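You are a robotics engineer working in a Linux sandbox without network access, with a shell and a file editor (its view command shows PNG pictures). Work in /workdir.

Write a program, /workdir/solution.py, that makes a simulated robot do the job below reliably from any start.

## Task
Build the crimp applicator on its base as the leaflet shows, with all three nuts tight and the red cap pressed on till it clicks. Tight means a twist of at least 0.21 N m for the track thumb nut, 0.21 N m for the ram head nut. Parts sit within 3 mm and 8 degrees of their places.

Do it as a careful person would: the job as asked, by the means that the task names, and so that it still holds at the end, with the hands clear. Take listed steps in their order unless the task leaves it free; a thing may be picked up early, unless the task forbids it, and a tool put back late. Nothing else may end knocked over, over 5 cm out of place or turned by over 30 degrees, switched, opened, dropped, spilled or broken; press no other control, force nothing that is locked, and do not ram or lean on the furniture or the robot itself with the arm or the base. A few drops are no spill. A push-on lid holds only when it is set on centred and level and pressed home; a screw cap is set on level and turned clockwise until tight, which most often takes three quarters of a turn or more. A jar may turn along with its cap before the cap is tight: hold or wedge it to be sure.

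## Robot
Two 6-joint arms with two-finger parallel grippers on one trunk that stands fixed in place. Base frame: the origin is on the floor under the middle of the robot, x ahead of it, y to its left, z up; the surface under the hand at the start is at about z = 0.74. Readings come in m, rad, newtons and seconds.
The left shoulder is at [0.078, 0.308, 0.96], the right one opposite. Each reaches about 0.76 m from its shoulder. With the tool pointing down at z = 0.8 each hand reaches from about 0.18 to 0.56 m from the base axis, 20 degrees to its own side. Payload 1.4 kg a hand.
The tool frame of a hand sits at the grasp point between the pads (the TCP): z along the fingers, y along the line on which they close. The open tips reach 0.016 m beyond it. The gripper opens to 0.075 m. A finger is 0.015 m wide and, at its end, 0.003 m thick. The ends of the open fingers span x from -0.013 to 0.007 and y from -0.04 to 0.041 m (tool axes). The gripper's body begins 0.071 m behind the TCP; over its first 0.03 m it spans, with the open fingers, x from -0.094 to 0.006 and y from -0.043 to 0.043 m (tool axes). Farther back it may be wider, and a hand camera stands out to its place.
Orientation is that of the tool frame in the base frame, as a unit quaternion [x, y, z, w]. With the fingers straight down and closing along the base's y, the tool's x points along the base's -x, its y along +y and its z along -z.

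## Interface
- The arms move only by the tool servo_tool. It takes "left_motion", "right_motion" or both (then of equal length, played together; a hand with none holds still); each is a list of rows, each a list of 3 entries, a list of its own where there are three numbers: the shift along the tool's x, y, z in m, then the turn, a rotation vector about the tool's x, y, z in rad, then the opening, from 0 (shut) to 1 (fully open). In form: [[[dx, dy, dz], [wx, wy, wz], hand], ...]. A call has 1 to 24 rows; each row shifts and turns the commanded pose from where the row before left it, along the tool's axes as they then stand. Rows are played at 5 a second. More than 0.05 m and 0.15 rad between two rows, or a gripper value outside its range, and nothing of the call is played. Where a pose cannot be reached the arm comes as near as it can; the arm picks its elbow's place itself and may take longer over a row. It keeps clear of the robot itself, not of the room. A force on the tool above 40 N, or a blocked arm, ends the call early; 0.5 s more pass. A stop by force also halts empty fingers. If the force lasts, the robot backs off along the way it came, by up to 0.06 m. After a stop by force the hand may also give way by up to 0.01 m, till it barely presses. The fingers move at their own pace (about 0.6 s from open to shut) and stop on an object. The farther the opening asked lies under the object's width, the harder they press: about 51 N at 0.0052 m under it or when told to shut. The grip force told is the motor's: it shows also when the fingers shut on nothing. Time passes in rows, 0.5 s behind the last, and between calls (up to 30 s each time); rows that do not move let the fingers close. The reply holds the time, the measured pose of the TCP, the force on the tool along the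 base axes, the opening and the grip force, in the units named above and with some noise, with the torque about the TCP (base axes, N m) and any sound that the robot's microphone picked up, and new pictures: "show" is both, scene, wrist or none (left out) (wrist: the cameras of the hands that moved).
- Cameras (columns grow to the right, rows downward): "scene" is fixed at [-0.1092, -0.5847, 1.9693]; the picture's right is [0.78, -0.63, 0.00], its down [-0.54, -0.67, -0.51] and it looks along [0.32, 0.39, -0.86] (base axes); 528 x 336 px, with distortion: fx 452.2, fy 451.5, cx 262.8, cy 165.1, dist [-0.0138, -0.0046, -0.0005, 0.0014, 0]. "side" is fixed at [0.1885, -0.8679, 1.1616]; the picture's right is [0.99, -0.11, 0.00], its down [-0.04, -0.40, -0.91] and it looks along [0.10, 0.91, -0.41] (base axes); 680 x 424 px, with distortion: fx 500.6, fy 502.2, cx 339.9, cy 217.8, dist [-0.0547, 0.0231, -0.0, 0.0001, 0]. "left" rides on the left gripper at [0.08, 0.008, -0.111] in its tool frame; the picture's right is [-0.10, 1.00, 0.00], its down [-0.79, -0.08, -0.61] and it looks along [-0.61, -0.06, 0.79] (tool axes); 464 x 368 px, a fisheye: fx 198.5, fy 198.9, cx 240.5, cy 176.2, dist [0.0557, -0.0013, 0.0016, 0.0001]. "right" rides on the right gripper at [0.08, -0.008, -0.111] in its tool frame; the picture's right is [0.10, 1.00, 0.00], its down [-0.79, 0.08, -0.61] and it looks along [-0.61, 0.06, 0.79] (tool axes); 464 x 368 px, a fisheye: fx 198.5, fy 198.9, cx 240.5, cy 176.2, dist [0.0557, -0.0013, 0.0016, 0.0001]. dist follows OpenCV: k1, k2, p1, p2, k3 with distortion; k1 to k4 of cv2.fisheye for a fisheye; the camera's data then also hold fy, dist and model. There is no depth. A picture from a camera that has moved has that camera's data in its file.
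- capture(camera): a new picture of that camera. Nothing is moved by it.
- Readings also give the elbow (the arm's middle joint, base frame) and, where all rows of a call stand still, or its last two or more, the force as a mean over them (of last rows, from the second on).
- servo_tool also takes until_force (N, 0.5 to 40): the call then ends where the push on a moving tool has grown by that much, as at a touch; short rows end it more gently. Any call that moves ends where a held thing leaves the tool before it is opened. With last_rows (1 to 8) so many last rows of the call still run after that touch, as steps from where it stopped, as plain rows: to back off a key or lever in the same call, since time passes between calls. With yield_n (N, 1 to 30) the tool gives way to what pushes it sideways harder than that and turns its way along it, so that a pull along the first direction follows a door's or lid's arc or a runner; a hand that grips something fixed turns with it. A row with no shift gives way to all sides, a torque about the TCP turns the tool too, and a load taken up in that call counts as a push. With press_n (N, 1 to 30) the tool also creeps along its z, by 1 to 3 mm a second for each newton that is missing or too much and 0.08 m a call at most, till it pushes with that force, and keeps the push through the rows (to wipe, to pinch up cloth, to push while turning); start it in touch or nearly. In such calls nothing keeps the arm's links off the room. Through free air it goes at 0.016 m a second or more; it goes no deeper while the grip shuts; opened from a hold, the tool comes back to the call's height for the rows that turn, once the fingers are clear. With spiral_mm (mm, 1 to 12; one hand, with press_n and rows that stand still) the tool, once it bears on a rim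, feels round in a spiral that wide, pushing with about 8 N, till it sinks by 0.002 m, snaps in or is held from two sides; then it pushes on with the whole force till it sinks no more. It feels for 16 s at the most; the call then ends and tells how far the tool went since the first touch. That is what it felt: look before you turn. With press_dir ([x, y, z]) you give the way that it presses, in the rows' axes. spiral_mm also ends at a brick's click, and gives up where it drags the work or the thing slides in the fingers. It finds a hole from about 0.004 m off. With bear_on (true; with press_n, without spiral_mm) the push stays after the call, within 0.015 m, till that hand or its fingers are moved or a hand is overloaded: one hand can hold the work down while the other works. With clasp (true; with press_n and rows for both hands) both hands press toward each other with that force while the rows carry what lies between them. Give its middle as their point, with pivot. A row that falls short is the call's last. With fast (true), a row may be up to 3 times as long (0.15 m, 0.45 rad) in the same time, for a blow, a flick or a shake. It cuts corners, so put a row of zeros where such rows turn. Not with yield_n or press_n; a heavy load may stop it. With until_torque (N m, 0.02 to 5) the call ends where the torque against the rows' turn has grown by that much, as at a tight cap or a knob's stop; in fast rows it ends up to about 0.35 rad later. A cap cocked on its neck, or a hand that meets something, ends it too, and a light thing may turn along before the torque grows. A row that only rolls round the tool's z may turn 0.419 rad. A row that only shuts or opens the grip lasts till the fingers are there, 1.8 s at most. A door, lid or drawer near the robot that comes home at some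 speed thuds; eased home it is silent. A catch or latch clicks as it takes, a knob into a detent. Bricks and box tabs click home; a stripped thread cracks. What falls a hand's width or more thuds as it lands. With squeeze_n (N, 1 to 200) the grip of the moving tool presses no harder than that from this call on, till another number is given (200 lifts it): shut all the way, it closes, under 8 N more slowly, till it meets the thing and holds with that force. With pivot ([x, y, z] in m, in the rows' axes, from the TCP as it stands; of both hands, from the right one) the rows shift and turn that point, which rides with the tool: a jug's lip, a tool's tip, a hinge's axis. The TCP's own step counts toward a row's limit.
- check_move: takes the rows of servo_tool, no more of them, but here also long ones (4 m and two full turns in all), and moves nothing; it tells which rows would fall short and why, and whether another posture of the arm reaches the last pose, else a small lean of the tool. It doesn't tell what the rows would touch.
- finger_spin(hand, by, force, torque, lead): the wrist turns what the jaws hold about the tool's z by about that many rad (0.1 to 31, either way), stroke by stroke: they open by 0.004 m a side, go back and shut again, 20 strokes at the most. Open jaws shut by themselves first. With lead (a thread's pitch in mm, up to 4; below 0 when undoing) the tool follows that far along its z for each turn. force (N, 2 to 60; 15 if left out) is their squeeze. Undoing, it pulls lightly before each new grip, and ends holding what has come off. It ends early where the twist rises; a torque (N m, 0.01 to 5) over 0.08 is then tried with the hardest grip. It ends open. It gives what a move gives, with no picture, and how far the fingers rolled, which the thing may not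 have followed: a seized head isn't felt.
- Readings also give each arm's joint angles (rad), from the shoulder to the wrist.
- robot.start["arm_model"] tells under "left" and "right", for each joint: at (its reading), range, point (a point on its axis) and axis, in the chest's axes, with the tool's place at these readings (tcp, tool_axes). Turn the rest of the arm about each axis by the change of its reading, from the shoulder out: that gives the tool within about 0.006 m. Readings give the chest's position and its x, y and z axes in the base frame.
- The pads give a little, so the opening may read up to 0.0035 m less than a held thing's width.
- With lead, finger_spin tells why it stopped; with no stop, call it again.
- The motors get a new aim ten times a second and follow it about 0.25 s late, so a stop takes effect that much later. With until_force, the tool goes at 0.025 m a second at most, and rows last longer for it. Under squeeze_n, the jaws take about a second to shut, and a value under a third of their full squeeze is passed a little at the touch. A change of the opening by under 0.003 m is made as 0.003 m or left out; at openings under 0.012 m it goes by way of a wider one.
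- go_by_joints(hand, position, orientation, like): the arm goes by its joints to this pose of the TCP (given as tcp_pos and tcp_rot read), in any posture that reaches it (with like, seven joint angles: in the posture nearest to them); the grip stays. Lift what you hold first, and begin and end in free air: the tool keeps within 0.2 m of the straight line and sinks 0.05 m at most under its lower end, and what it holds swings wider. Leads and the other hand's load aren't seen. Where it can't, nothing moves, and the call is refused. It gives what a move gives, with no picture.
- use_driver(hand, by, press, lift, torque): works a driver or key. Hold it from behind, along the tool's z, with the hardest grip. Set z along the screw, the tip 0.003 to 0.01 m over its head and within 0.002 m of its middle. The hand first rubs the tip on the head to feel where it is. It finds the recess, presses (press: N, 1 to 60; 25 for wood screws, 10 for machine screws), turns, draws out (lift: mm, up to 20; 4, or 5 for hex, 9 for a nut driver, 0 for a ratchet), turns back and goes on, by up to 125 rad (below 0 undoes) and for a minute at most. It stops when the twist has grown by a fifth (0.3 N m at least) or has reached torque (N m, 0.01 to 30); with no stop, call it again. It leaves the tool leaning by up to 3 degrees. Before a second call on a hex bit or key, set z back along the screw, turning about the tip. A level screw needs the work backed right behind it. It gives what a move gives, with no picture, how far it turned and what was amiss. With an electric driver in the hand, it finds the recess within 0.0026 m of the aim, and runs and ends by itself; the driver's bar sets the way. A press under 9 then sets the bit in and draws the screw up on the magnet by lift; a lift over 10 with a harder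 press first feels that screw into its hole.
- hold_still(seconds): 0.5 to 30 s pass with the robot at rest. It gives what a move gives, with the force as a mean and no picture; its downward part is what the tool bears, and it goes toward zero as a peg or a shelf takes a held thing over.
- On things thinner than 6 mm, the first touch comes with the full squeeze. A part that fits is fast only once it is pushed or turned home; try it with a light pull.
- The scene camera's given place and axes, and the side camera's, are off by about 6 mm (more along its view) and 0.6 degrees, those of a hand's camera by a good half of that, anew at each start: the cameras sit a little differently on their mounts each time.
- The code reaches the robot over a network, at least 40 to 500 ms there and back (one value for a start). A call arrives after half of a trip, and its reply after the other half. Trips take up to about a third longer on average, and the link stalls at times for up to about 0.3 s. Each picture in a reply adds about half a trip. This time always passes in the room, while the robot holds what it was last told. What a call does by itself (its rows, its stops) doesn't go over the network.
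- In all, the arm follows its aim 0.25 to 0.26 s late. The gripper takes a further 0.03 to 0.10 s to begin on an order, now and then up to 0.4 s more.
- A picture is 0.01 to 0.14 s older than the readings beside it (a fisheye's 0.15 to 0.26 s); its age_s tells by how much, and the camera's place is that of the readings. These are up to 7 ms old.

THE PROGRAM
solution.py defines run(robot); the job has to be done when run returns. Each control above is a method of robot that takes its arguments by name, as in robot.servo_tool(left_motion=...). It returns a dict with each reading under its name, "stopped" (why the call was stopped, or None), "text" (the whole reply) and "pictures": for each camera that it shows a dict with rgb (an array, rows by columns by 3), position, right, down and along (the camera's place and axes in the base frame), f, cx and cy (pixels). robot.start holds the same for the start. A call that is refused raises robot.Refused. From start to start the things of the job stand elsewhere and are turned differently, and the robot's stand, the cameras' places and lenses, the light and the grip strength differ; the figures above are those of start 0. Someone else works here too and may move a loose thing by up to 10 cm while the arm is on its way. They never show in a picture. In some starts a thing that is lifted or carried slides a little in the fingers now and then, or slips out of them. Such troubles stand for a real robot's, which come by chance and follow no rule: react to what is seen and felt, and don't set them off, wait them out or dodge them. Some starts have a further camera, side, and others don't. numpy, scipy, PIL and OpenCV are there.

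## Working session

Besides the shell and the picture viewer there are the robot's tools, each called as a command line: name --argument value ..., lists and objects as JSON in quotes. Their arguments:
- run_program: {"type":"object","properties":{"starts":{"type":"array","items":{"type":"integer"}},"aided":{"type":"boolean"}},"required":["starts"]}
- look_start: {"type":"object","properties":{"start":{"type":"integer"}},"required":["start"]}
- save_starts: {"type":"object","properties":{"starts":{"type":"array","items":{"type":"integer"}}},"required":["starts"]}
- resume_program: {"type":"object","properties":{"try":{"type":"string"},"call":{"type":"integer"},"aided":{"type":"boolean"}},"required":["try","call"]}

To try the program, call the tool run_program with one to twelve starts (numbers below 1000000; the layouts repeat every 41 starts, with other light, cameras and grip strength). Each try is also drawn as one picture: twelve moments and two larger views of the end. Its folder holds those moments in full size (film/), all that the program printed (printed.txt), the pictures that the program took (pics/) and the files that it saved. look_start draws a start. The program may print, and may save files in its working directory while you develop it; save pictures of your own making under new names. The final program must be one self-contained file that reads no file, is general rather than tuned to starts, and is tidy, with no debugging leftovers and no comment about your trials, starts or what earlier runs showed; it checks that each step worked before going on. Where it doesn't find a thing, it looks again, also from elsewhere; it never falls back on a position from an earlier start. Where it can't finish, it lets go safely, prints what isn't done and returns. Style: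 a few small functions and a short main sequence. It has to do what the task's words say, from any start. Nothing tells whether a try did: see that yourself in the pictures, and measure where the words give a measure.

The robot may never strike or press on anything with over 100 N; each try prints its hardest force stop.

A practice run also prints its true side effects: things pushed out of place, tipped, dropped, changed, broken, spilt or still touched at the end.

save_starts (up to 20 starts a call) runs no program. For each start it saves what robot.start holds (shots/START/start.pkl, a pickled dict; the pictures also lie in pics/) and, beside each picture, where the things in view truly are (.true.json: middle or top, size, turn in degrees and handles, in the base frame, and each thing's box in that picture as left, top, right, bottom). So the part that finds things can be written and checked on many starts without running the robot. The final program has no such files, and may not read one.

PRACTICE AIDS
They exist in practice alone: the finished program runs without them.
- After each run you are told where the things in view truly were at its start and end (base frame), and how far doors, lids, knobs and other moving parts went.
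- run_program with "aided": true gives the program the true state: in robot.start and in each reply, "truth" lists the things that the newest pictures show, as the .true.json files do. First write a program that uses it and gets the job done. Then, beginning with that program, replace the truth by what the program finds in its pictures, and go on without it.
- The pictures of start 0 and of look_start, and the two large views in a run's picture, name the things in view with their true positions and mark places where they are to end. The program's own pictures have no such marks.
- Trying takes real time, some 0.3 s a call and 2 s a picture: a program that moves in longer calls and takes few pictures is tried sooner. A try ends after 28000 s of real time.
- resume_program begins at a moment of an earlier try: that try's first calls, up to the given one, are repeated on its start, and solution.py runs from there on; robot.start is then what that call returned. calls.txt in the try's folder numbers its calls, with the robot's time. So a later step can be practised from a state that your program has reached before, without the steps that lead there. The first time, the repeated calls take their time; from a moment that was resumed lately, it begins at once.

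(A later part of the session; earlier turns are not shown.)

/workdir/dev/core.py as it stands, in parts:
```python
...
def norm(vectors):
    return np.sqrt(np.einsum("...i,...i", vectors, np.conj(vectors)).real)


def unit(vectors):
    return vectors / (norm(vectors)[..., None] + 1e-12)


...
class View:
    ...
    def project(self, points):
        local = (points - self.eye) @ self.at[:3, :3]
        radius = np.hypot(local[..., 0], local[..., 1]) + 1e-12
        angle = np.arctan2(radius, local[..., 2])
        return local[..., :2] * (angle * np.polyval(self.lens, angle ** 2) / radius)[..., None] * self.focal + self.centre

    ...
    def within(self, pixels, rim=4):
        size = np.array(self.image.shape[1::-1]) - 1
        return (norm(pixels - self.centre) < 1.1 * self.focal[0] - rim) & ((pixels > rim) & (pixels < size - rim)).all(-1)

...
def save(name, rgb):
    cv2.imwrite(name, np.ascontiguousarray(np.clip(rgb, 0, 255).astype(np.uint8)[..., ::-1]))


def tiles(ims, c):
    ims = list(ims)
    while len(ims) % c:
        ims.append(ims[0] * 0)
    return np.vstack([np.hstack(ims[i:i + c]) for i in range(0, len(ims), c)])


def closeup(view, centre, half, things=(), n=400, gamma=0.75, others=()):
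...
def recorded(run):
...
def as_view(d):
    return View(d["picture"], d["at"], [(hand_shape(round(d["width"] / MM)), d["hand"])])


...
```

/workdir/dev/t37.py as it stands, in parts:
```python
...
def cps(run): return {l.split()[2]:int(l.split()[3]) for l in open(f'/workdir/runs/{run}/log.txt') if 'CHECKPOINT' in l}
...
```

View /workdir/v/a.png

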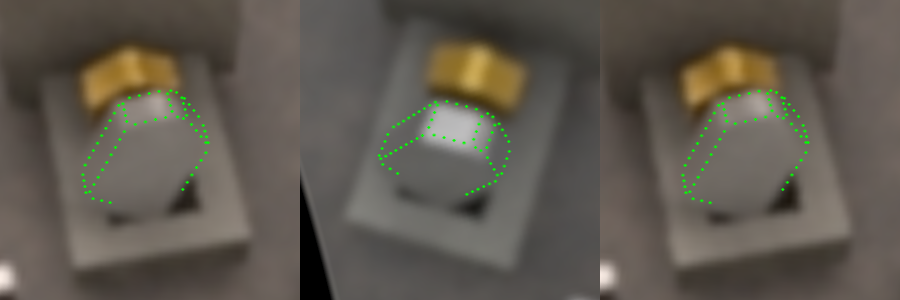

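run_program --starts '[47,52,53,55,60,61,62,63]' --aided true

```text
start 47: the program ran to its end; ended at 4372 s after 1771 calls; force stops 0; side effects: none; picture: runs/050_start47/film.png
truly, at the start (base frame, m): applicator base middle [0.485, 0.12, 0.778], turned -90.0 degrees; track spacer middle [0.279, 0.367, 0.75], turned 87.0 degrees; drag washer middle [0.394, 0.359, 0.752], turned -89.0 degrees; track spacer middle [0.497, 0.294, 0.756], turned -83.0 degrees; drag washer middle [0.395, 0.299, 0.752], turned -89.0 degrees; feed track middle [0.337, 0.452, 0.753], turned -89.0 degrees; strip guide middle [0.407, 0.454, 0.752], turned -89.0 degrees; pivot bush middle [0.619, 0.211, 0.746], turned -93.0 degrees; feed lever middle [0.496, 0.527, 0.753], turned -151.0 degrees; applicator ram middle [0.486, -0.075, 0.8], turned -90.0 degrees; wire anvil middle [0.402, -0.086, 0.761], turned 18.0 degrees; wire crimper middle [0.527, -0.165, 0.779], turned -90.0 degrees; insulation anvil middle [0.306, -0.266, 0.761], turned 5.0 degrees; insulation crimper middle [0.527, -0.235, 0.779], turned -90.0 degrees; wire dial middle [0.399, -0.028, 0.753], turned 146.0 degrees; insulation dial middle [0.413, -0.134, 0.753], turned 28.0 degrees
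truly, at the end (base frame, m): applicator base middle [0.485, 0.12, 0.778], turned -90.0 degrees; track spacer middle [0.47, 0.141, 0.766], turned 94.0 degrees; drag washer middle [0.469, 0.2, 0.794], turned 77.0 degrees; track spacer middle [0.47, 0.2, 0.766], turned 94.0 degrees; drag washer middle [0.47, 0.14, 0.794], turned -89.0 degrees; feed track middle [0.469, 0.16, 0.779], turned -90.0 degrees; strip guide middle [0.469, 0.171, 0.786], turned 90.0 degrees; pivot bush middle [0.521, 0.19, 0.764], turned -89.0 degrees; feed lever middle [0.522, 0.163, 0.775], turned -90.0 degrees; applicator ram middle [0.451, 0.075, 0.798], turned -90.0 degrees; wire anvil middle [0.482, 0.07, 0.773], turned -89.0 degrees; wire crimper middle [0.527, -0.165, 0.779], turned -90.0 degrees; insulation anvil middle [0.46, 0.07, 0.773], turned -90.0 degrees; insulation crimper middle [0.527, -0.235, 0.779], turned -90.0 degrees; wire dial middle [0.345, 0.046, 0.745], turned 138.0 degrees; insulation dial middle [0.413, -0.134, 0.753], turned 28.0 degrees
pivot bush: the left arm was stopped
wire anvil: test drop
wire anvil: the wire anvil is not where it was
wire anvil: the wire anvil is not where it was
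wire anvil: no grasp takes the wire anvil to its place
wire anvil: no grasp takes the wire anvil to its place
wire anvil: no grasp takes the wire anvil to its place
wire anvil: no grasp takes the wire anvil to its place
wire anvil: no grasp takes the wire anvil to its place
wire anvil: no grasp takes the wire anvil to its place
wire anvil: no grasp takes the wire anvil to its place
wire anvil: no grasp takes the wire anvil to its place
wire anvil: no grasp takes the wire anvil to its place
wire anvil: no grasp takes the wire anvil to its place
track spacer: test drop
feed track: test drop
drag washer: test drop
drag washer: the drag washer has dropped into its seat
ram: test drop
ram: the ram is not where it was
ram: the ram is not where it was
ram: the ram is not where it was
ram: the ram is not where it was
ram: the ram is not where it was
ram: no grasp takes the ram to its place
ram: the ram is not where it was
ram: the ram is not where it was
ram: the ram is not where it was
ram: the ram is not where it was
ram: the ram is not where it was
ram: the ram is not where it was
ram: the ram is not where it was
NOT DONE gave up on the ram

start 52: the program ran to its end; ended at 4284 s after 1650 calls; force stops 0; side effects: none; picture: runs/050_start52/film.png
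truly, at the start (base frame, m): applicator base middle [0.425, 0.031, 0.778], turned -92.0 degrees; track spacer middle [0.285, 0.26, 0.756], turned -90.0 degrees; drag washer middle [0.345, 0.26, 0.752], turned -90.0 degrees; track spacer middle [0.24, 0.236, 0.752], turned 97.0 degrees; drag washer middle [0.345, 0.2, 0.752], turned -90.0 degrees; feed track middle [0.29, 0.355, 0.753], turned -90.0 degrees; strip guide middle [0.36, 0.355, 0.752], turned -90.0 degrees; pivot bush middle [0.477, 0.26, 0.754], turned -90.0 degrees; feed lever middle [0.464, 0.315, 0.753], turned 176.0 degrees; applicator ram middle [0.409, -0.194, 0.765], turned -90.0 degrees; wire anvil middle [0.356, -0.242, 0.761], turned 53.0 degrees; wire crimper middle [0.477, -0.265, 0.779], turned -90.0 degrees; insulation anvil middle [0.253, -0.328, 0.761], turned -173.0 degrees; insulation crimper middle [0.477, -0.335, 0.779], turned -90.0 degrees; wire dial middle [0.315, -0.179, 0.753], turned -49.0 degrees; insulation dial middle [0.308, -0.271, 0.753], turned -79.0 degrees
truly, at the end (base frame, m): applicator base middle [0.425, 0.031, 0.778], turned -92.0 degrees; track spacer middle [0.412, 0.112, 0.766], turned -15.0 degrees; drag washer middle [0.412, 0.112, 0.794], turned -38.0 degrees; track spacer middle [0.41, 0.051, 0.766], turned -80.0 degrees; drag washer middle [0.41, 0.052, 0.794], turned 156.0 degrees; feed track middle [0.41, 0.07, 0.779], turned -92.0 degrees; strip guide middle [0.411, 0.081, 0.786], turned 87.0 degrees; pivot bush middle [0.463, 0.1, 0.764], turned -109.0 degrees; feed lever middle [0.462, 0.073, 0.775], turned -92.0 degrees; applicator ram middle [0.427, -0.019, 0.824], turned -92.0 degrees; wire anvil middle [0.42, -0.019, 0.773], turned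 86.0 degrees; wire crimper middle [0.419, -0.019, 0.826], turned -92.0 degrees; insulation anvil middle [0.398, -0.018, 0.773], turned -92.0 degrees; insulation crimper middle [0.397, -0.018, 0.826], turned -92.0 degrees; wire dial middle [0.453, -0.02, 0.847], turned -154.0 degrees; insulation dial middle [0.446, -0.028, 0.868], turned -43.0 degrees
insulation anvil: test drop
insulation anvil: the insulation anvil has dropped into its seat
track spacer: test drop
track spacer: the track spacer is not where it was
track spacer: the track spacer is not where it was
track spacer: the track spacer has dropped into its seat
strip guide: test drop
thumb nut: test drop
wire crimper: test drop
insulation dial: test drop
insulation dial: the insulation dial is not where it was
insulation dial: the insulation dial is not to be seen
insulation dial: the insulation dial is not to be seen
insulation dial: the insulation dial is not to be seen
insulation dial: the insulation dial is not to be seen
insulation dial: the insulation dial is not to be seen
insulation dial: the insulation dial is not to be seen
insulation dial: the insulation dial is not to be seen
insulation dial: the insulation dial is not to be seen
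insulation dial: the insulation dial is not to be seen
insulation dial: the insulation dial is not to be seen
insulation dial: the insulation dial is not to be seen
insulation dial: the insulation dial is not to be seen
NOT DONE gave up on the insulation dial

start 53: the program ran to its end; ended at 4278 s after 1659 calls; force stops 0; side effects: none; picture: runs/050_start53/film.png
truly, at the start (base frame, m): applicator base middle [0.485, 0.02, 0.778], turned -90.0 degrees; track spacer middle [0.356, 0.242, 0.756], turned -18.0 degrees; drag washer middle [0.405, 0.256, 0.752], turned 138.0 degrees; track spacer middle [0.476, 0.182, 0.756], turned -2.0 degrees; drag washer middle [0.422, 0.172, 0.752], turned -146.0 degrees; feed track middle [0.34, 0.355, 0.753], turned -90.0 degrees; strip guide middle [0.427, 0.339, 0.752], turned -179.0 degrees; pivot bush middle [0.527, 0.26, 0.754], turned -90.0 degrees; feed lever middle [0.482, 0.436, 0.752], turned -42.0 degrees; applicator ram middle [0.486, -0.175, 0.8], turned -90.0 degrees; wire anvil middle [0.314, -0.21, 0.761], turned 134.0 degrees; wire crimper middle [0.527, -0.265, 0.779], turned -90.0 degrees; insulation anvil middle [0.343, -0.378, 0.761], turned 5.0 degrees; insulation crimper middle [0.527, -0.335, 0.779], turned -90.0 degrees; wire dial middle [0.372, -0.153, 0.753], turned 116.0 degrees; insulation dial middle [0.425, -0.245, 0.753], turned 82.0 degrees
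truly, at the end (base frame, m): applicator base middle [0.485, 0.02, 0.778], turned -90.0 degrees; track spacer middle [0.47, 0.04, 0.766], turned -123.0 degrees; drag washer middle [0.47, 0.04, 0.794], turned -92.0 degrees; track spacer middle [0.47, 0.1, 0.766], turned -61.0 degrees; drag washer middle [0.469, 0.1, 0.794], turned 48.0 degrees; feed track middle [0.469, 0.06, 0.779], turned -90.0 degrees; strip guide middle [0.47, 0.07, 0.786], turned 90.0 degrees; pivot bush middle [0.52, 0.09, 0.764], turned -120.0 degrees; feed lever middle [0.521, 0.063, 0.775], turned -91.0 degrees; applicator ram middle [0.49, -0.029, 0.824], turned -91.0 degrees; wire anvil middle [0.482, -0.03, 0.773], turned 90.0 degrees; wire crimper middle [0.482, -0.029, 0.827], turned -91.0 degrees; insulation anvil middle [0.46, -0.03, 0.773], turned 90.0 degrees; insulation crimper middle [0.46, -0.028, 0.827], turned -91.0 degrees; wire dial middle [0.517, -0.03, 0.847], turned 159.0 degrees; insulation dial middle [0.517, -0.03, 0.857], turned 135.0 degrees
wire anvil: test drop
track spacer: the track spacer is not under the hand
track spacer: the track spacer is not where it was
track spacer: test drop
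feed track: test drop
drag washer: test drop
drag washer: the drag washer has dropped into its seat
ram: test drop
ram: the ram has dropped into its seat
wire dial: test drop
wire dial: the wire dial is not where it was
head nut: test drop
head nut: no grasp takes the head nut to its place
head nut: no grasp takes the head nut to its place
head nut: the head nut is not where it was
head nut: no grasp takes the head nut to its place
head nut: no grasp takes the head nut to its place
head nut: no grasp takes the head nut to its place
head nut: the left arm was stopped
head nut: no grasp takes the head nut to its place
head nut: no grasp takes the head nut to its place
head nut: the head nut does not go in
head nut: the hand is stopped in turning the head nut
done

start 55: the program ran to its end; ended at 3338 s after 1376 calls; force stops 0; side effects: none; picture: runs/050_start55/film.png
truly, at the start (base frame, m): applicator base middle [0.485, 0.02, 0.778], turned -90.0 degrees; track spacer middle [0.304, 0.264, 0.756], turned -154.0 degrees; drag washer middle [0.395, 0.26, 0.752], turned -90.0 degrees; track spacer middle [0.379, 0.181, 0.756], turned 143.0 degrees; drag washer middle [0.383, 0.224, 0.752], turned -169.0 degrees; feed track middle [0.34, 0.355, 0.753], turned -90.0 degrees; strip guide middle [0.41, 0.355, 0.752], turned -90.0 degrees; pivot bush middle [0.527, 0.26, 0.754], turned -90.0 degrees; feed lever middle [0.47, 0.356, 0.753], turned -90.0 degrees; applicator ram middle [0.486, -0.175, 0.8], turned -90.0 degrees; wire anvil middle [0.459, -0.138, 0.761], turned 174.0 degrees; wire crimper middle [0.527, -0.265, 0.779], turned -90.0 degrees; insulation anvil middle [0.281, -0.354, 0.753], turned -176.0 degrees; insulation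 crimper middle [0.527, -0.335, 0.779], turned -90.0 degrees; wire dial middle [0.294, -0.157, 0.751], turned -57.0 degrees; insulation dial middle [0.373, -0.222, 0.753], turned 47.0 degrees
truly, at the end (base frame, m): applicator base middle [0.485, 0.02, 0.778], turned -90.0 degrees; track spacer middle [0.47, 0.1, 0.766], turned -84.0 degrees; drag washer middle [0.47, 0.041, 0.794], turned -76.0 degrees; track spacer middle [0.47, 0.041, 0.766], turned 156.0 degrees; drag washer middle [0.47, 0.1, 0.794], turned -36.0 degrees; feed track middle [0.47, 0.06, 0.779], turned -90.0 degrees; strip guide middle [0.47, 0.07, 0.786], turned 90.0 degrees; pivot bush middle [0.522, 0.09, 0.764], turned 71.0 degrees; feed lever middle [0.521, 0.064, 0.775], turned -90.0 degrees; applicator ram middle [0.486, -0.175, 0.8], turned -90.0 degrees; wire anvil middle [0.482, -0.03, 0.773], turned -91.0 degrees; wire crimper middle [0.527, -0.265, 0.779], turned -90.0 degrees; insulation anvil middle [0.46, -0.03, 0.773], turned -90.0 degrees; insulation crimper middle [0.527, -0.335, 0.779], turned -90.0 degrees; wire dial middle [0.294, -0.157, 0.751], turned -57.0 degrees; insulation dial middle [0.373, -0.222, 0.753], turned 47.0 degrees
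insulation anvil: test drop
track spacer: test drop
strip guide: test drop
thumb nut: test drop
thumb nut: no grasp takes the thumb nut to its place
thumb nut: the thumb nut is not where it was
thumb nut: the thumb nut is not where it was
thumb nut: the thumb nut is not where it was
thumb nut: the thumb nut is not where it was
thumb nut: the thumb nut is not where it was
thumb nut: the thumb nut is not where it was
thumb nut: the thumb nut is not where it was
thumb nut: the thumb nut is not where it was
thumb nut: the thumb nut is not where it was
thumb nut: the thumb nut is not where it was
thumb nut: the thumb nut is not where it was
thumb nut: the thumb nut is not where it was
thumb nut: the thumb nut is not where it was
thumb nut: the thumb nut is not where it was
thumb nut: the thumb nut is not where it was
thumb nut: the thumb nut is not where it was
thumb nut: the thumb nut is not under the hand
NOT DONE gave up on the thumb nut

start 60: the program ran to its end; ended at 2664 s after 1124 calls; force stops 0; side effects: none; picture: runs/050_start60/film.png
truly, at the start (base frame, m): applicator base middle [0.485, -0.03, 0.778], turned -90.0 degrees; track spacer middle [0.335, 0.205, 0.756], turned -90.0 degrees; drag washer middle [0.412, 0.205, 0.752], turned 159.0 degrees; track spacer middle [0.329, 0.173, 0.756], turned 11.0 degrees; drag washer middle [0.346, 0.116, 0.752], turned 54.0 degrees; feed track middle [0.341, 0.3, 0.753], turned -90.0 degrees; strip guide middle [0.411, 0.3, 0.752], turned -90.0 degrees; pivot bush middle [0.527, 0.205, 0.754], turned -90.0 degrees; feed lever middle [0.502, 0.295, 0.753], turned 76.0 degrees; applicator ram middle [0.312, -0.274, 0.76], turned 70.0 degrees; wire anvil middle [0.47, -0.27, 0.761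], turned 179.0 degrees; wire crimper middle [0.527, -0.315, 0.779], turned -90.0 degrees; insulation anvil middle [0.339, -0.459, 0.753], turned 31.0 degrees; insulation crimper middle [0.527, -0.385, 0.779], turned -90.0 degrees; wire dial middle [0.294, -0.203, 0.751], turned 103.0 degrees; insulation dial middle [0.363, -0.21, 0.753], turned 63.0 degrees
truly, at the end (base frame, m): applicator base middle [0.485, -0.03, 0.778], turned -90.0 degrees; track spacer middle [0.47, -0.01, 0.766], turned 160.0 degrees; drag washer middle [0.47, 0.05, 0.794], turned 116.0 degrees; track spacer middle [0.47, 0.05, 0.766], turned -63.0 degrees; drag washer middle [0.47, -0.01, 0.794], turned -131.0 degrees; feed track middle [0.469, 0.009, 0.779], turned -90.0 degrees; strip guide middle [0.47, 0.02, 0.786], turned -90.0 degrees; pivot bush middle [0.521, 0.039, 0.764], turned -126.0 degrees; feed lever middle [0.521, 0.013, 0.775], turned -90.0 degrees; applicator ram middle [0.49, -0.079, 0.824], turned -91.0 degrees; wire anvil middle [0.482, -0.08, 0.773], turned 90.0 degrees; wire crimper middle [0.482, -0.079, 0.827], turned -91.0 degrees; insulation anvil middle [0.46, -0.08, 0.773], turned 90.0 degrees; insulation crimper middle [0.46, -0.079, 0.827], turned -91.0 degrees; wire dial middle [0.516, -0.079, 0.847], turned -18.0 degrees; insulation dial middle [0.516, -0.079, 0.857], turned 106.0 degrees
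pivot bush: test drop
pivot bush: the pivot bush has dropped into its seat
feed lever: test drop
red cap: the left arm can't go straight there
drag washer: test drop
drag washer: the drag washer has dropped into its seat
thumb nut: test drop
thumb nut: no grasp takes the thumb nut to its place
thumb nut: no grasp takes the thumb nut to its place
insulation crimper: test drop
insulation crimper: the insulation crimper has dropped into its seat
guard: test drop
done

start 61: the program ran to its end; ended at 4456 s after 1713 calls; force stops 0; side effects: none; picture: runs/050_start61/film.png
truly, at the start (base frame, m): applicator base middle [0.485, -0.03, 0.778], turned -90.0 degrees; track spacer middle [0.291, 0.197, 0.752], turned 132.0 degrees; drag washer middle [0.395, 0.21, 0.752], turned -90.0 degrees; track spacer middle [0.507, 0.145, 0.756], turned -36.0 degrees; drag washer middle [0.52, 0.267, 0.752], turned 7.0 degrees; feed track middle [0.34, 0.305, 0.753], turned -90.0 degrees; strip guide middle [0.41, 0.305, 0.752], turned -90.0 degrees; pivot bush middle [0.527, 0.21, 0.754], turned -90.0 degrees; feed lever middle [0.447, 0.389, 0.749], turned -180.0 degrees; applicator ram middle [0.405, -0.219, 0.761], turned 155.0 degrees; wire anvil middle [0.416, -0.303, 0.761], turned 10.0 degrees; wire crimper middle [0.527, -0.315, 0.779], turned -90.0 degrees; insulation anvil middle [0.366, -0.458, 0.753], turned 145.0 degrees; insulation crimper middle [0.527, -0.385, 0.779], turned -90.0 degrees; wire dial middle [0.295, -0.31, 0.752], turned 77.0 degrees; insulation dial middle [0.356, -0.278, 0.753], turned -163.0 degrees
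truly, at the end (base frame, m): applicator base middle [0.485, -0.03, 0.778], turned -90.0 degrees; track spacer middle [0.47, -0.01, 0.766], turned -23.0 degrees; drag washer middle [0.47, 0.05, 0.794], turned 62.0 degrees; track spacer middle [0.469, 0.05, 0.766], turned 131.0 degrees; drag washer middle [0.47, -0.01, 0.794], turned -48.0 degrees; feed track middle [0.469, 0.01, 0.779], turned -90.0 degrees; strip guide middle [0.47, 0.021, 0.786], turned 90.0 degrees; pivot bush middle [0.521, 0.039, 0.764], turned 62.0 degrees; feed lever middle [0.52, 0.014, 0.775], turned -90.0 degrees; applicator ram middle [0.489, -0.08, 0.824], turned -90.0 degrees; wire anvil middle [0.482, -0.08, 0.773], turned 90.0 degrees; wire crimper middle [0.481, -0.08, 0.826], turned -90.0 degrees; insulation anvil middle [0.46, -0.08, 0.773], turned -90.0 degrees; insulation crimper middle [0.459, -0.08, 0.826], turned -90.0 degrees; wire dial middle [0.516, -0.08, 0.847], turned 180.0 degrees; insulation dial middle [0.525, -0.078, 0.868], turned -64.0 degrees
insulation anvil: test drop
track spacer: the right arm can't go straight there
track spacer: the track spacer is not where it was
strip guide: test drop
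strip guide: the strip guide has dropped into its seat
thumb nut: test drop
thumb nut: the thumb nut is not where it was
thumb nut: the thumb nut is not where it was
thumb nut: the thumb nut is not where it was
wire crimper: test drop
wire crimper: the wire crimper has dropped into its seat
insulation dial: test drop
insulation dial: the insulation dial is not where it was
insulation dial: the insulation dial is not to be seen
insulation dial: the insulation dial is not to be seen
insulation dial: the insulation dial is not to be seen
insulation dial: the insulation dial is not to be seen
insulation dial: the insulation dial is not to be seen
insulation dial: the insulation dial is not to be seen
insulation dial: the insulation dial is not to be seen
insulation dial: the insulation dial is not to be seen
insulation dial: the insulation dial is not to be seen
insulation dial: the insulation dial is not to be seen
insulation dial: the insulation dial is not to be seen
insulation dial: the insulation dial is not to be seen
NOT DONE gave up on the insulation dial

start 62: the program ran to its end; ended at 4607 s after 1978 calls; force stops 0; side effects: none; picture: runs/050_start62/film.png
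truly, at the start (base frame, m): applicator base middle [0.535, -0.03, 0.778], turned -90.0 degrees; track spacer middle [0.408, 0.206, 0.756], turned 179.0 degrees; drag washer middle [0.506, 0.254, 0.752], turned -176.0 degrees; track spacer middle [0.418, 0.171, 0.756], turned -74.0 degrees; drag washer middle [0.487, 0.116, 0.75], turned 176.0 degrees; feed track middle [0.39, 0.305, 0.753], turned -90.0 degrees; strip guide middle [0.46, 0.305, 0.752], turned -90.0 degrees; pivot bush middle [0.577, 0.21, 0.754], turned -90.0 degrees; feed lever middle [0.59, 0.272, 0.753], turned -131.0 degrees; applicator ram middle [0.536, -0.225, 0.8], turned -90.0 degrees; wire anvil middle [0.442, -0.236, 0.761], turned 74.0 degrees; wire crimper middle [0.577, -0.315, 0.779], turned -90.0 degrees; insulation anvil middle [0.337, -0.343, 0.753], turned -46.0 degrees; insulation crimper middle [0.577, -0.385, 0.779], turned -90.0 degrees; wire dial middle [0.358, -0.23, 0.753], turned -13.0 degrees; insulation dial middle [0.452, -0.191, 0.753], turned -157.0 degrees
truly, at the end (base frame, m): applicator base middle [0.535, -0.03, 0.778], turned -90.0 degrees; track spacer middle [0.521, 0.05, 0.766], turned 102.0 degrees; drag washer middle [0.52, -0.01, 0.794], turned 21.0 degrees; track spacer middle [0.52, -0.01, 0.766], turned -28.0 degrees; drag washer middle [0.52, 0.05, 0.794], turned 180.0 degrees; feed track middle [0.52, 0.009, 0.777], turned -90.0 degrees; strip guide middle [0.52, 0.02, 0.786], turned -90.0 degrees; pivot bush middle [0.572, 0.04, 0.764], turned -89.0 degrees; feed lever middle [0.571, 0.013, 0.775], turned -89.0 degrees; applicator ram middle [0.495, -0.089, 0.797], turned -105.0 degrees; wire anvil middle [0.532, -0.08, 0.773], turned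 90.0 degrees; wire crimper middle [0.577, -0.315, 0.779], turned -90.0 degrees; insulation anvil middle [0.51, -0.08, 0.773], turned 91.0 degrees; insulation crimper middle [0.577, -0.385, 0.779], turned -90.0 degrees; wire dial middle [0.358, -0.23, 0.753], turned -12.0 degrees; insulation dial middle [0.452, -0.191, 0.753], turned -157.0 degrees
wire anvil: test drop
feed lever: the base is not where it was
feed lever: the left arm was stopped
track spacer: test drop
red cap: the base is not where it was
feed track: test drop
feed track: the base is not where it was
feed track: the base is not where it was
feed track: the right arm can't reach there
strip guide: the left arm was stopped
drag washer: the drag washer is not where it was
drag washer: the drag washer does not come to lie as it should
drag washer: test drop
thumb nut: the thumb nut is not between the fingers
ram: test drop
ram: the ram is not where it was
ram: the ram is not where it was
ram: the ram is not where it was
ram: the ram is not where it was
ram: the ram is not under the hand
ram: the ram is not where it was
ram: the ram is not where it was
ram: the ram is not where it was
ram: the ram is not where it was
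ram: the ram is not where it was
ram: the ram is not where it was
ram: the ram is not where it was
ram: the ram is not where it was
NOT DONE gave up on the ram

start 63: the program ran to its end; ended at 2404 s after 1022 calls; force stops 0; side effects: none; picture: runs/050_start63/film.png
truly, at the start (base frame, m): applicator base middle [0.485, -0.08, 0.778], turned -90.0 degrees; track spacer middle [0.287, 0.204, 0.748], turned -2.0 degrees; drag washer middle [0.406, 0.177, 0.752], turned 26.0 degrees; track spacer middle [0.314, 0.127, 0.756], turned 88.0 degrees; drag washer middle [0.37, 0.065, 0.749], turned -31.0 degrees; feed track middle [0.34, 0.255, 0.753], turned -90.0 degrees; strip guide middle [0.41, 0.255, 0.752], turned -90.0 degrees; pivot bush middle [0.598, 0.035, 0.746], turned 28.0 degrees; feed lever middle [0.458, 0.096, 0.753], turned -162.0 degrees; applicator ram middle [0.31, -0.247, 0.761], turned -169.0 degrees; wire anvil middle [0.496, -0.332, 0.761], turned 83.0 degrees; wire crimper middle [0.527, -0.365, 0.779], turned -90.0 degrees; insulation anvil middle [0.424, -0.387, 0.761], turned -109.0 degrees; insulation crimper middle [0.527, -0.435, 0.779], turned -90.0 degrees; wire dial middle [0.402, -0.246, 0.753], turned 177.0 degrees; insulation dial middle [0.303, -0.367, 0.753], turned 135.0 degrees
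truly, at the end (base frame, m): applicator base middle [0.485, -0.08, 0.778], turned -90.0 degrees; track spacer middle [0.47, 0.0, 0.766], turned 76.0 degrees; drag washer middle [0.406, 0.177, 0.752], turned 26.0 degrees; track spacer middle [0.471, -0.06, 0.766], turned 23.0 degrees; drag washer middle [0.37, 0.065, 0.749], turned -31.0 degrees; feed track middle [0.34, 0.255, 0.753], turned -90.0 degrees; strip guide middle [0.41, 0.255, 0.752], turned -90.0 degrees; pivot bush middle [0.52, -0.01, 0.764], turned 24.0 degrees; feed lever middle [0.521, -0.037, 0.775], turned -90.0 degrees; applicator ram middle [0.31, -0.247, 0.761], turned -169.0 degrees; wire anvil middle [0.482, -0.13, 0.773], turned 90.0 degrees; wire crimper middle [0.527, -0.365, 0.779], turned -90.0 degrees; insulation anvil middle [0.46, -0.13, 0.773], turned -90.0 degrees; insulation crimper middle [0.527, -0.435, 0.779], turned -90.0 degrees; wire dial middle [0.402, -0.246, 0.753], turned 177.0 degrees; insulation dial middle [0.303, -0.367, 0.753], turned 135.0 degrees
pivot bush: test drop
feed lever: test drop
red cap: the red cap is not to be seen
red cap: the red cap is not to be seen
red cap: the red cap is not where it was
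red cap: the red cap is not to be seen
red cap: the red cap is not to be seen
red cap: the red cap is not where it was
red cap: the red cap is not to be seen
red cap: the red cap is not to be seen
red cap: the red cap is not to be seen
red cap: the red cap is not where it was
red cap: the red cap is not where it was
red cap: the red cap is not to be seen
red cap: the red cap is not to be seen
red cap: the red cap is not to be seen
NOT DONE gave up on the red cap
```

```bash
cd /workdir; for s in 52 61; do awk '/STEP 17 /{f=1} f' runs/050_start$s/log.txt | grep -v "board\|search\|parts" | cut -c1-200 | sed -n '12,20p'; done; echo 63; grep -n "red cap" runs/050_start63/log.txt | grep -o "red cap [0-9.]* \[[-0-9,]*\] t[0-9]*\|examined.*" | head -20; cat > dev/t63.py <<'E'
from t37 import *
import re
def exam_views(run,k,which):
    """views of the which-th examine after checkpoint k that follow a survey"""
    R=[d for d in recorded(run) if d['call']>cps(run)[str(k)]]
    return R
if __name__=='__main__':
    ims=[]
    for run,k,tgt in (('050_start52',16,(0.446,-0.028,0.868)),('050_start61',16,(0.525,-0.078,0.868)),('050_start47',12,(0.451,0.075,0.798)),('050_start62',12,(0.495,-0.089,0.797))):
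        R=exam_views(run,k,0); tgt=np.array(tgt); n=0
        for d in R:
            v=as_view(d)
            if d['load'] is None and d['width']>0.06 and norm(v.eye-tgt)<0.17 and v.within(v.project(tgt[None]))[0] and (v.at[:3,2]@unit(tgt-v.eye))>0.6 and d['call']>R[8]['call'] and n<4:
                ims.append(closeup(v,tgt,0.04 if k==16 else 0.08,[],300)); n+=1; print(run,d['call'],end=' ')
        ims+= [ims[0]*0]*(4-n)
    save('/workdir/v/a.png',tiles(ims,4))
E
cd dev; OMP_NUM_THREADS=1 python t63.py
```

```text
1950   held 0.45 like 0.65 78 [ 0.06 -0.16  0.03 -0.04  0.24 -0.01]
1950   TRUE error [1.81 0.52 0.04]
1950 TESTDROP insulation dial h 4 [-1.56 -0.35  0.  ]
1954 TROUBLE test drop 
1954 STEP 17 insulation dial attempt 1
2051   choices 40 [(0.56, 0.21, 0.25, 'f', 13), (0.54, 0.19, 0.26, 'f', 3), (0.54, 0.15, 0.29, 'L', 0), (0.54, 0.15, 0.29, 'L', 0)]
2051   examined insulation dial 0.21 like 0.25 279 moved 12.4 False TRUTH d [11.5 10.5 -0.1] tilt 91/13
2051 TROUBLE the insulation dial is not where it was 
2051 STEP 17 insulation dial attempt 2
2051   held 0.48 like 0.75 77 [ 0.17 -0.06 -0.09 -0.19 -0.51 -0.06]
2051   TRUE error [ 0.47 -0.79  0.69]
2051 TESTDROP insulation dial h 8 [2.42 1.23 0.  ]
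2055 TROUBLE test drop 
2055 STEP 17 insulation dial attempt 1
2149   choices 40 [(0.64, 0.15, 0.37, 'f', 33), (0.63, 0.16, 0.35, 'f', 32), (0.63, 0.18, 0.33, 'f', 28), (0.57, 0.15, 0.3, 'f', 44)]
2149   examined insulation dial 0.15 like 0.37 275 moved 12.4 False TRUTH d [-1.   2.9 -1.9] tilt 89/33
2149 TROUBLE the insulation dial is not where it was 
2149 STEP 17 insulation dial attempt 2
63
red cap 0.97 [100,56] t0
red cap 1.01 [100,55] t3
red cap 0.00 [100,55] t3
red cap 0.00 [100,55] t3
red cap 0.00 [100,55] t3
red cap 0.00 [100,55] t3
red cap 0.00 [100,55] t3
red cap 0.34 [178,60] t7
examined red cap 0.82 like 0.73 28 moved 4.4 False 
red cap 0.00 [178,60] t7
red cap 0.00 [178,60] t7
red cap 0.44 [179,62] t94
red cap 0.00 [179,62] t94
red cap 0.00 [179,62] t94
red cap 0.25 [173,60] t72
examined red cap 0.37 like 0.37 93 moved 6.2 False 
red cap 0.46 [179,61] t97
red cap 0.00 [179,61] t97
red cap 0.00 [179,61] t97
red cap 0.00 [179,61] t97
050_start52 1065 050_start52 1068 050_start61 1049 050_start61 1072 050_start61 1086 050_start61 1088 050_start62 1344 050_start62 1457 050_start62 1571 050_start62 1686 
```

View /workdir/v/a.png

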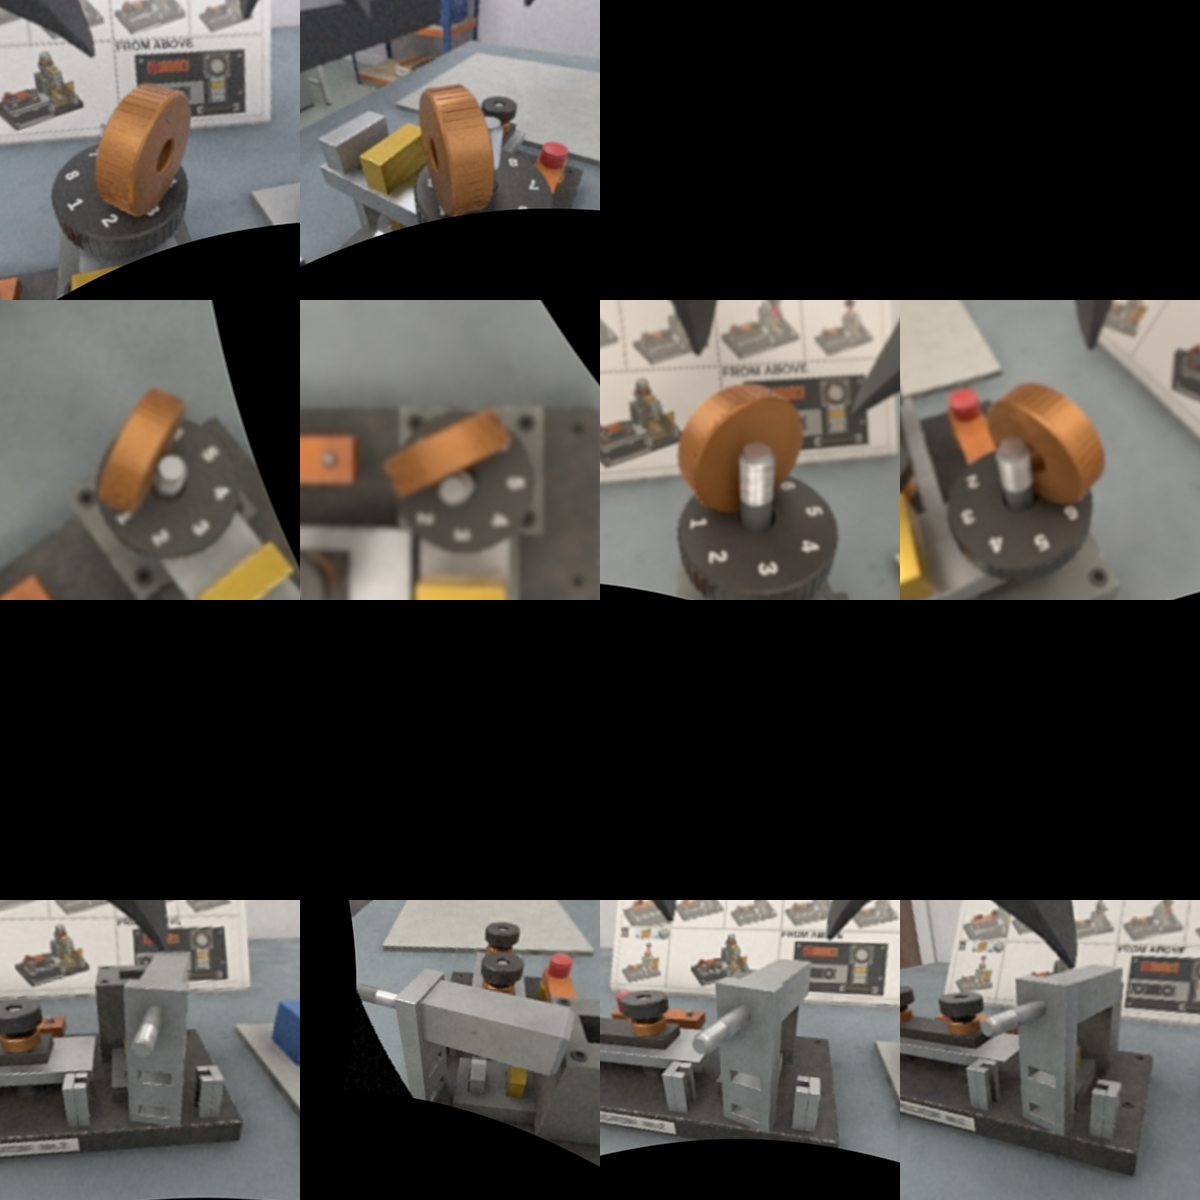

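```bash
cd /workdir; awk '/STEP 11 /{f=1} f' runs/050_start55/log.txt | grep "examined\|TROUBLE\|plan\|parts\|rake" | sed 's/parts.*\(thumb nut [^|]*\)|.*\(thumb nut [^|]*\).*/parts \1 \2/' | cut -c1-150 | head -24; cat > dev/t64.py <<'E'
from t37 import *
def close(run,k,tgt,half,n,dmax=0.17,skip=8,every=1):
    R=[d for d in recorded(run) if d['call']>cps(run)[str(k)]][skip:]; tgt=np.array(tgt); ims=[]
    for d in R:
        v=as_view(d)
        if d['load'] is None and norm(v.eye-tgt)<dmax and v.within(v.project(tgt[None]))[0] and (v.at[:3,2]@unit(tgt-v.eye))>0.6:
            ims.append(closeup(v,tgt,half,[],300)); print(d['call'],end=' ')
            if len(ims)>=n*every: break
    print()
    ims=ims[::every]
    return ims+[np.zeros((300,300,3),np.uint8)]*(n-len(ims))
if __name__=='__main__':
    ims=close('050_start63',5,(0.664,-0.02,0.75),0.05,4,0.2,0)+close('050_start55',10,(0.47,0.1,0.79),0.06,8,0.2,8)+close('050_start47',12,(0.451,0.075,0.798),0.08,4,0.22,8)
    save('/workdir/v/a.png',tiles(ims,4))
E
cd dev; OMP_NUM_THREADS=1 python t64.py
```

```text
 987   examined thumb nut 0.54 like 0.83 195 moved 1.9 True 
 988 plan thumb nut share 0.0 lean 0 0.5 [('left', 0, 2, 0.0, 0, [0.47, 0.1, 0.8], [0.0, 0.0, 1.0])]
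1002 TROUBLE test drop 
1058 parts thumb nut 0.74 [-195,185] t6  thumb nut 0.53 [37,-12] t34
1092   examined thumb nut 0.47 like 0.60 97 moved 58.0 False 
1101 TROUBLE no grasp takes the thumb nut to its place 
1135   examined thumb nut 0.15 like 0.24 242 moved 49.3 False 
1135 TROUBLE the thumb nut is not where it was 
1220 parts thumb nut 0.79 [-195,185] t8  thumb nut 0.53 [45,-12] t38
1235   examined thumb nut 0.35 like 0.43 96 moved 4.1 True 
1235 TROUBLE the thumb nut is not where it was 
1315 parts thumb nut 0.76 [-196,185] t7  thumb nut 0.51 [31,-8] t37
1342   examined thumb nut 0.28 like 0.34 119 moved 76.3 False 
1342 TROUBLE the thumb nut is not where it was 
1394 parts thumb nut 0.76 [-195,185] t8  thumb nut 0.53 [31,-6] t35
1409   examined thumb nut 0.47 like 0.75 187 moved 0.6 False 
1409 plan thumb nut share 0.0 lean 0 0.8 [('left', 0, 2, 7.5, 0, [0.47, 0.1, 0.8], [0.0, 0.0, 1.0])]
1547   examined thumb nut 0.30 like 0.34 159 moved 3.9 False 
1547 TROUBLE the thumb nut is not where it was 
1601 parts ram 0.82 [2,-196] t0 | wire crimper 1.01 [43,-286] t0 | insulation crimper 0.76 [43,-356] t0 | wire dial 0.65 [-191,-178] t7 | insulation d
1623   examined thumb nut 0.32 like 0.44 107 moved 66.0 False 
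1623 TROUBLE the thumb nut is not where it was 
1673 parts ram 0.86 [2,-196] t0 | wire crimper 1.02 [43,-286] t0 | insulation crimper 0.78 [43,-356] t0 | wire dial 0.66 [-192,-177] t13 | insulation 
1686   examined thumb nut 0.26 like 0.34 167 moved 24.8 False 
471 473 622 822 
605 608 610 612 615 618 651 688 
1188 1216 1221 1247 
```

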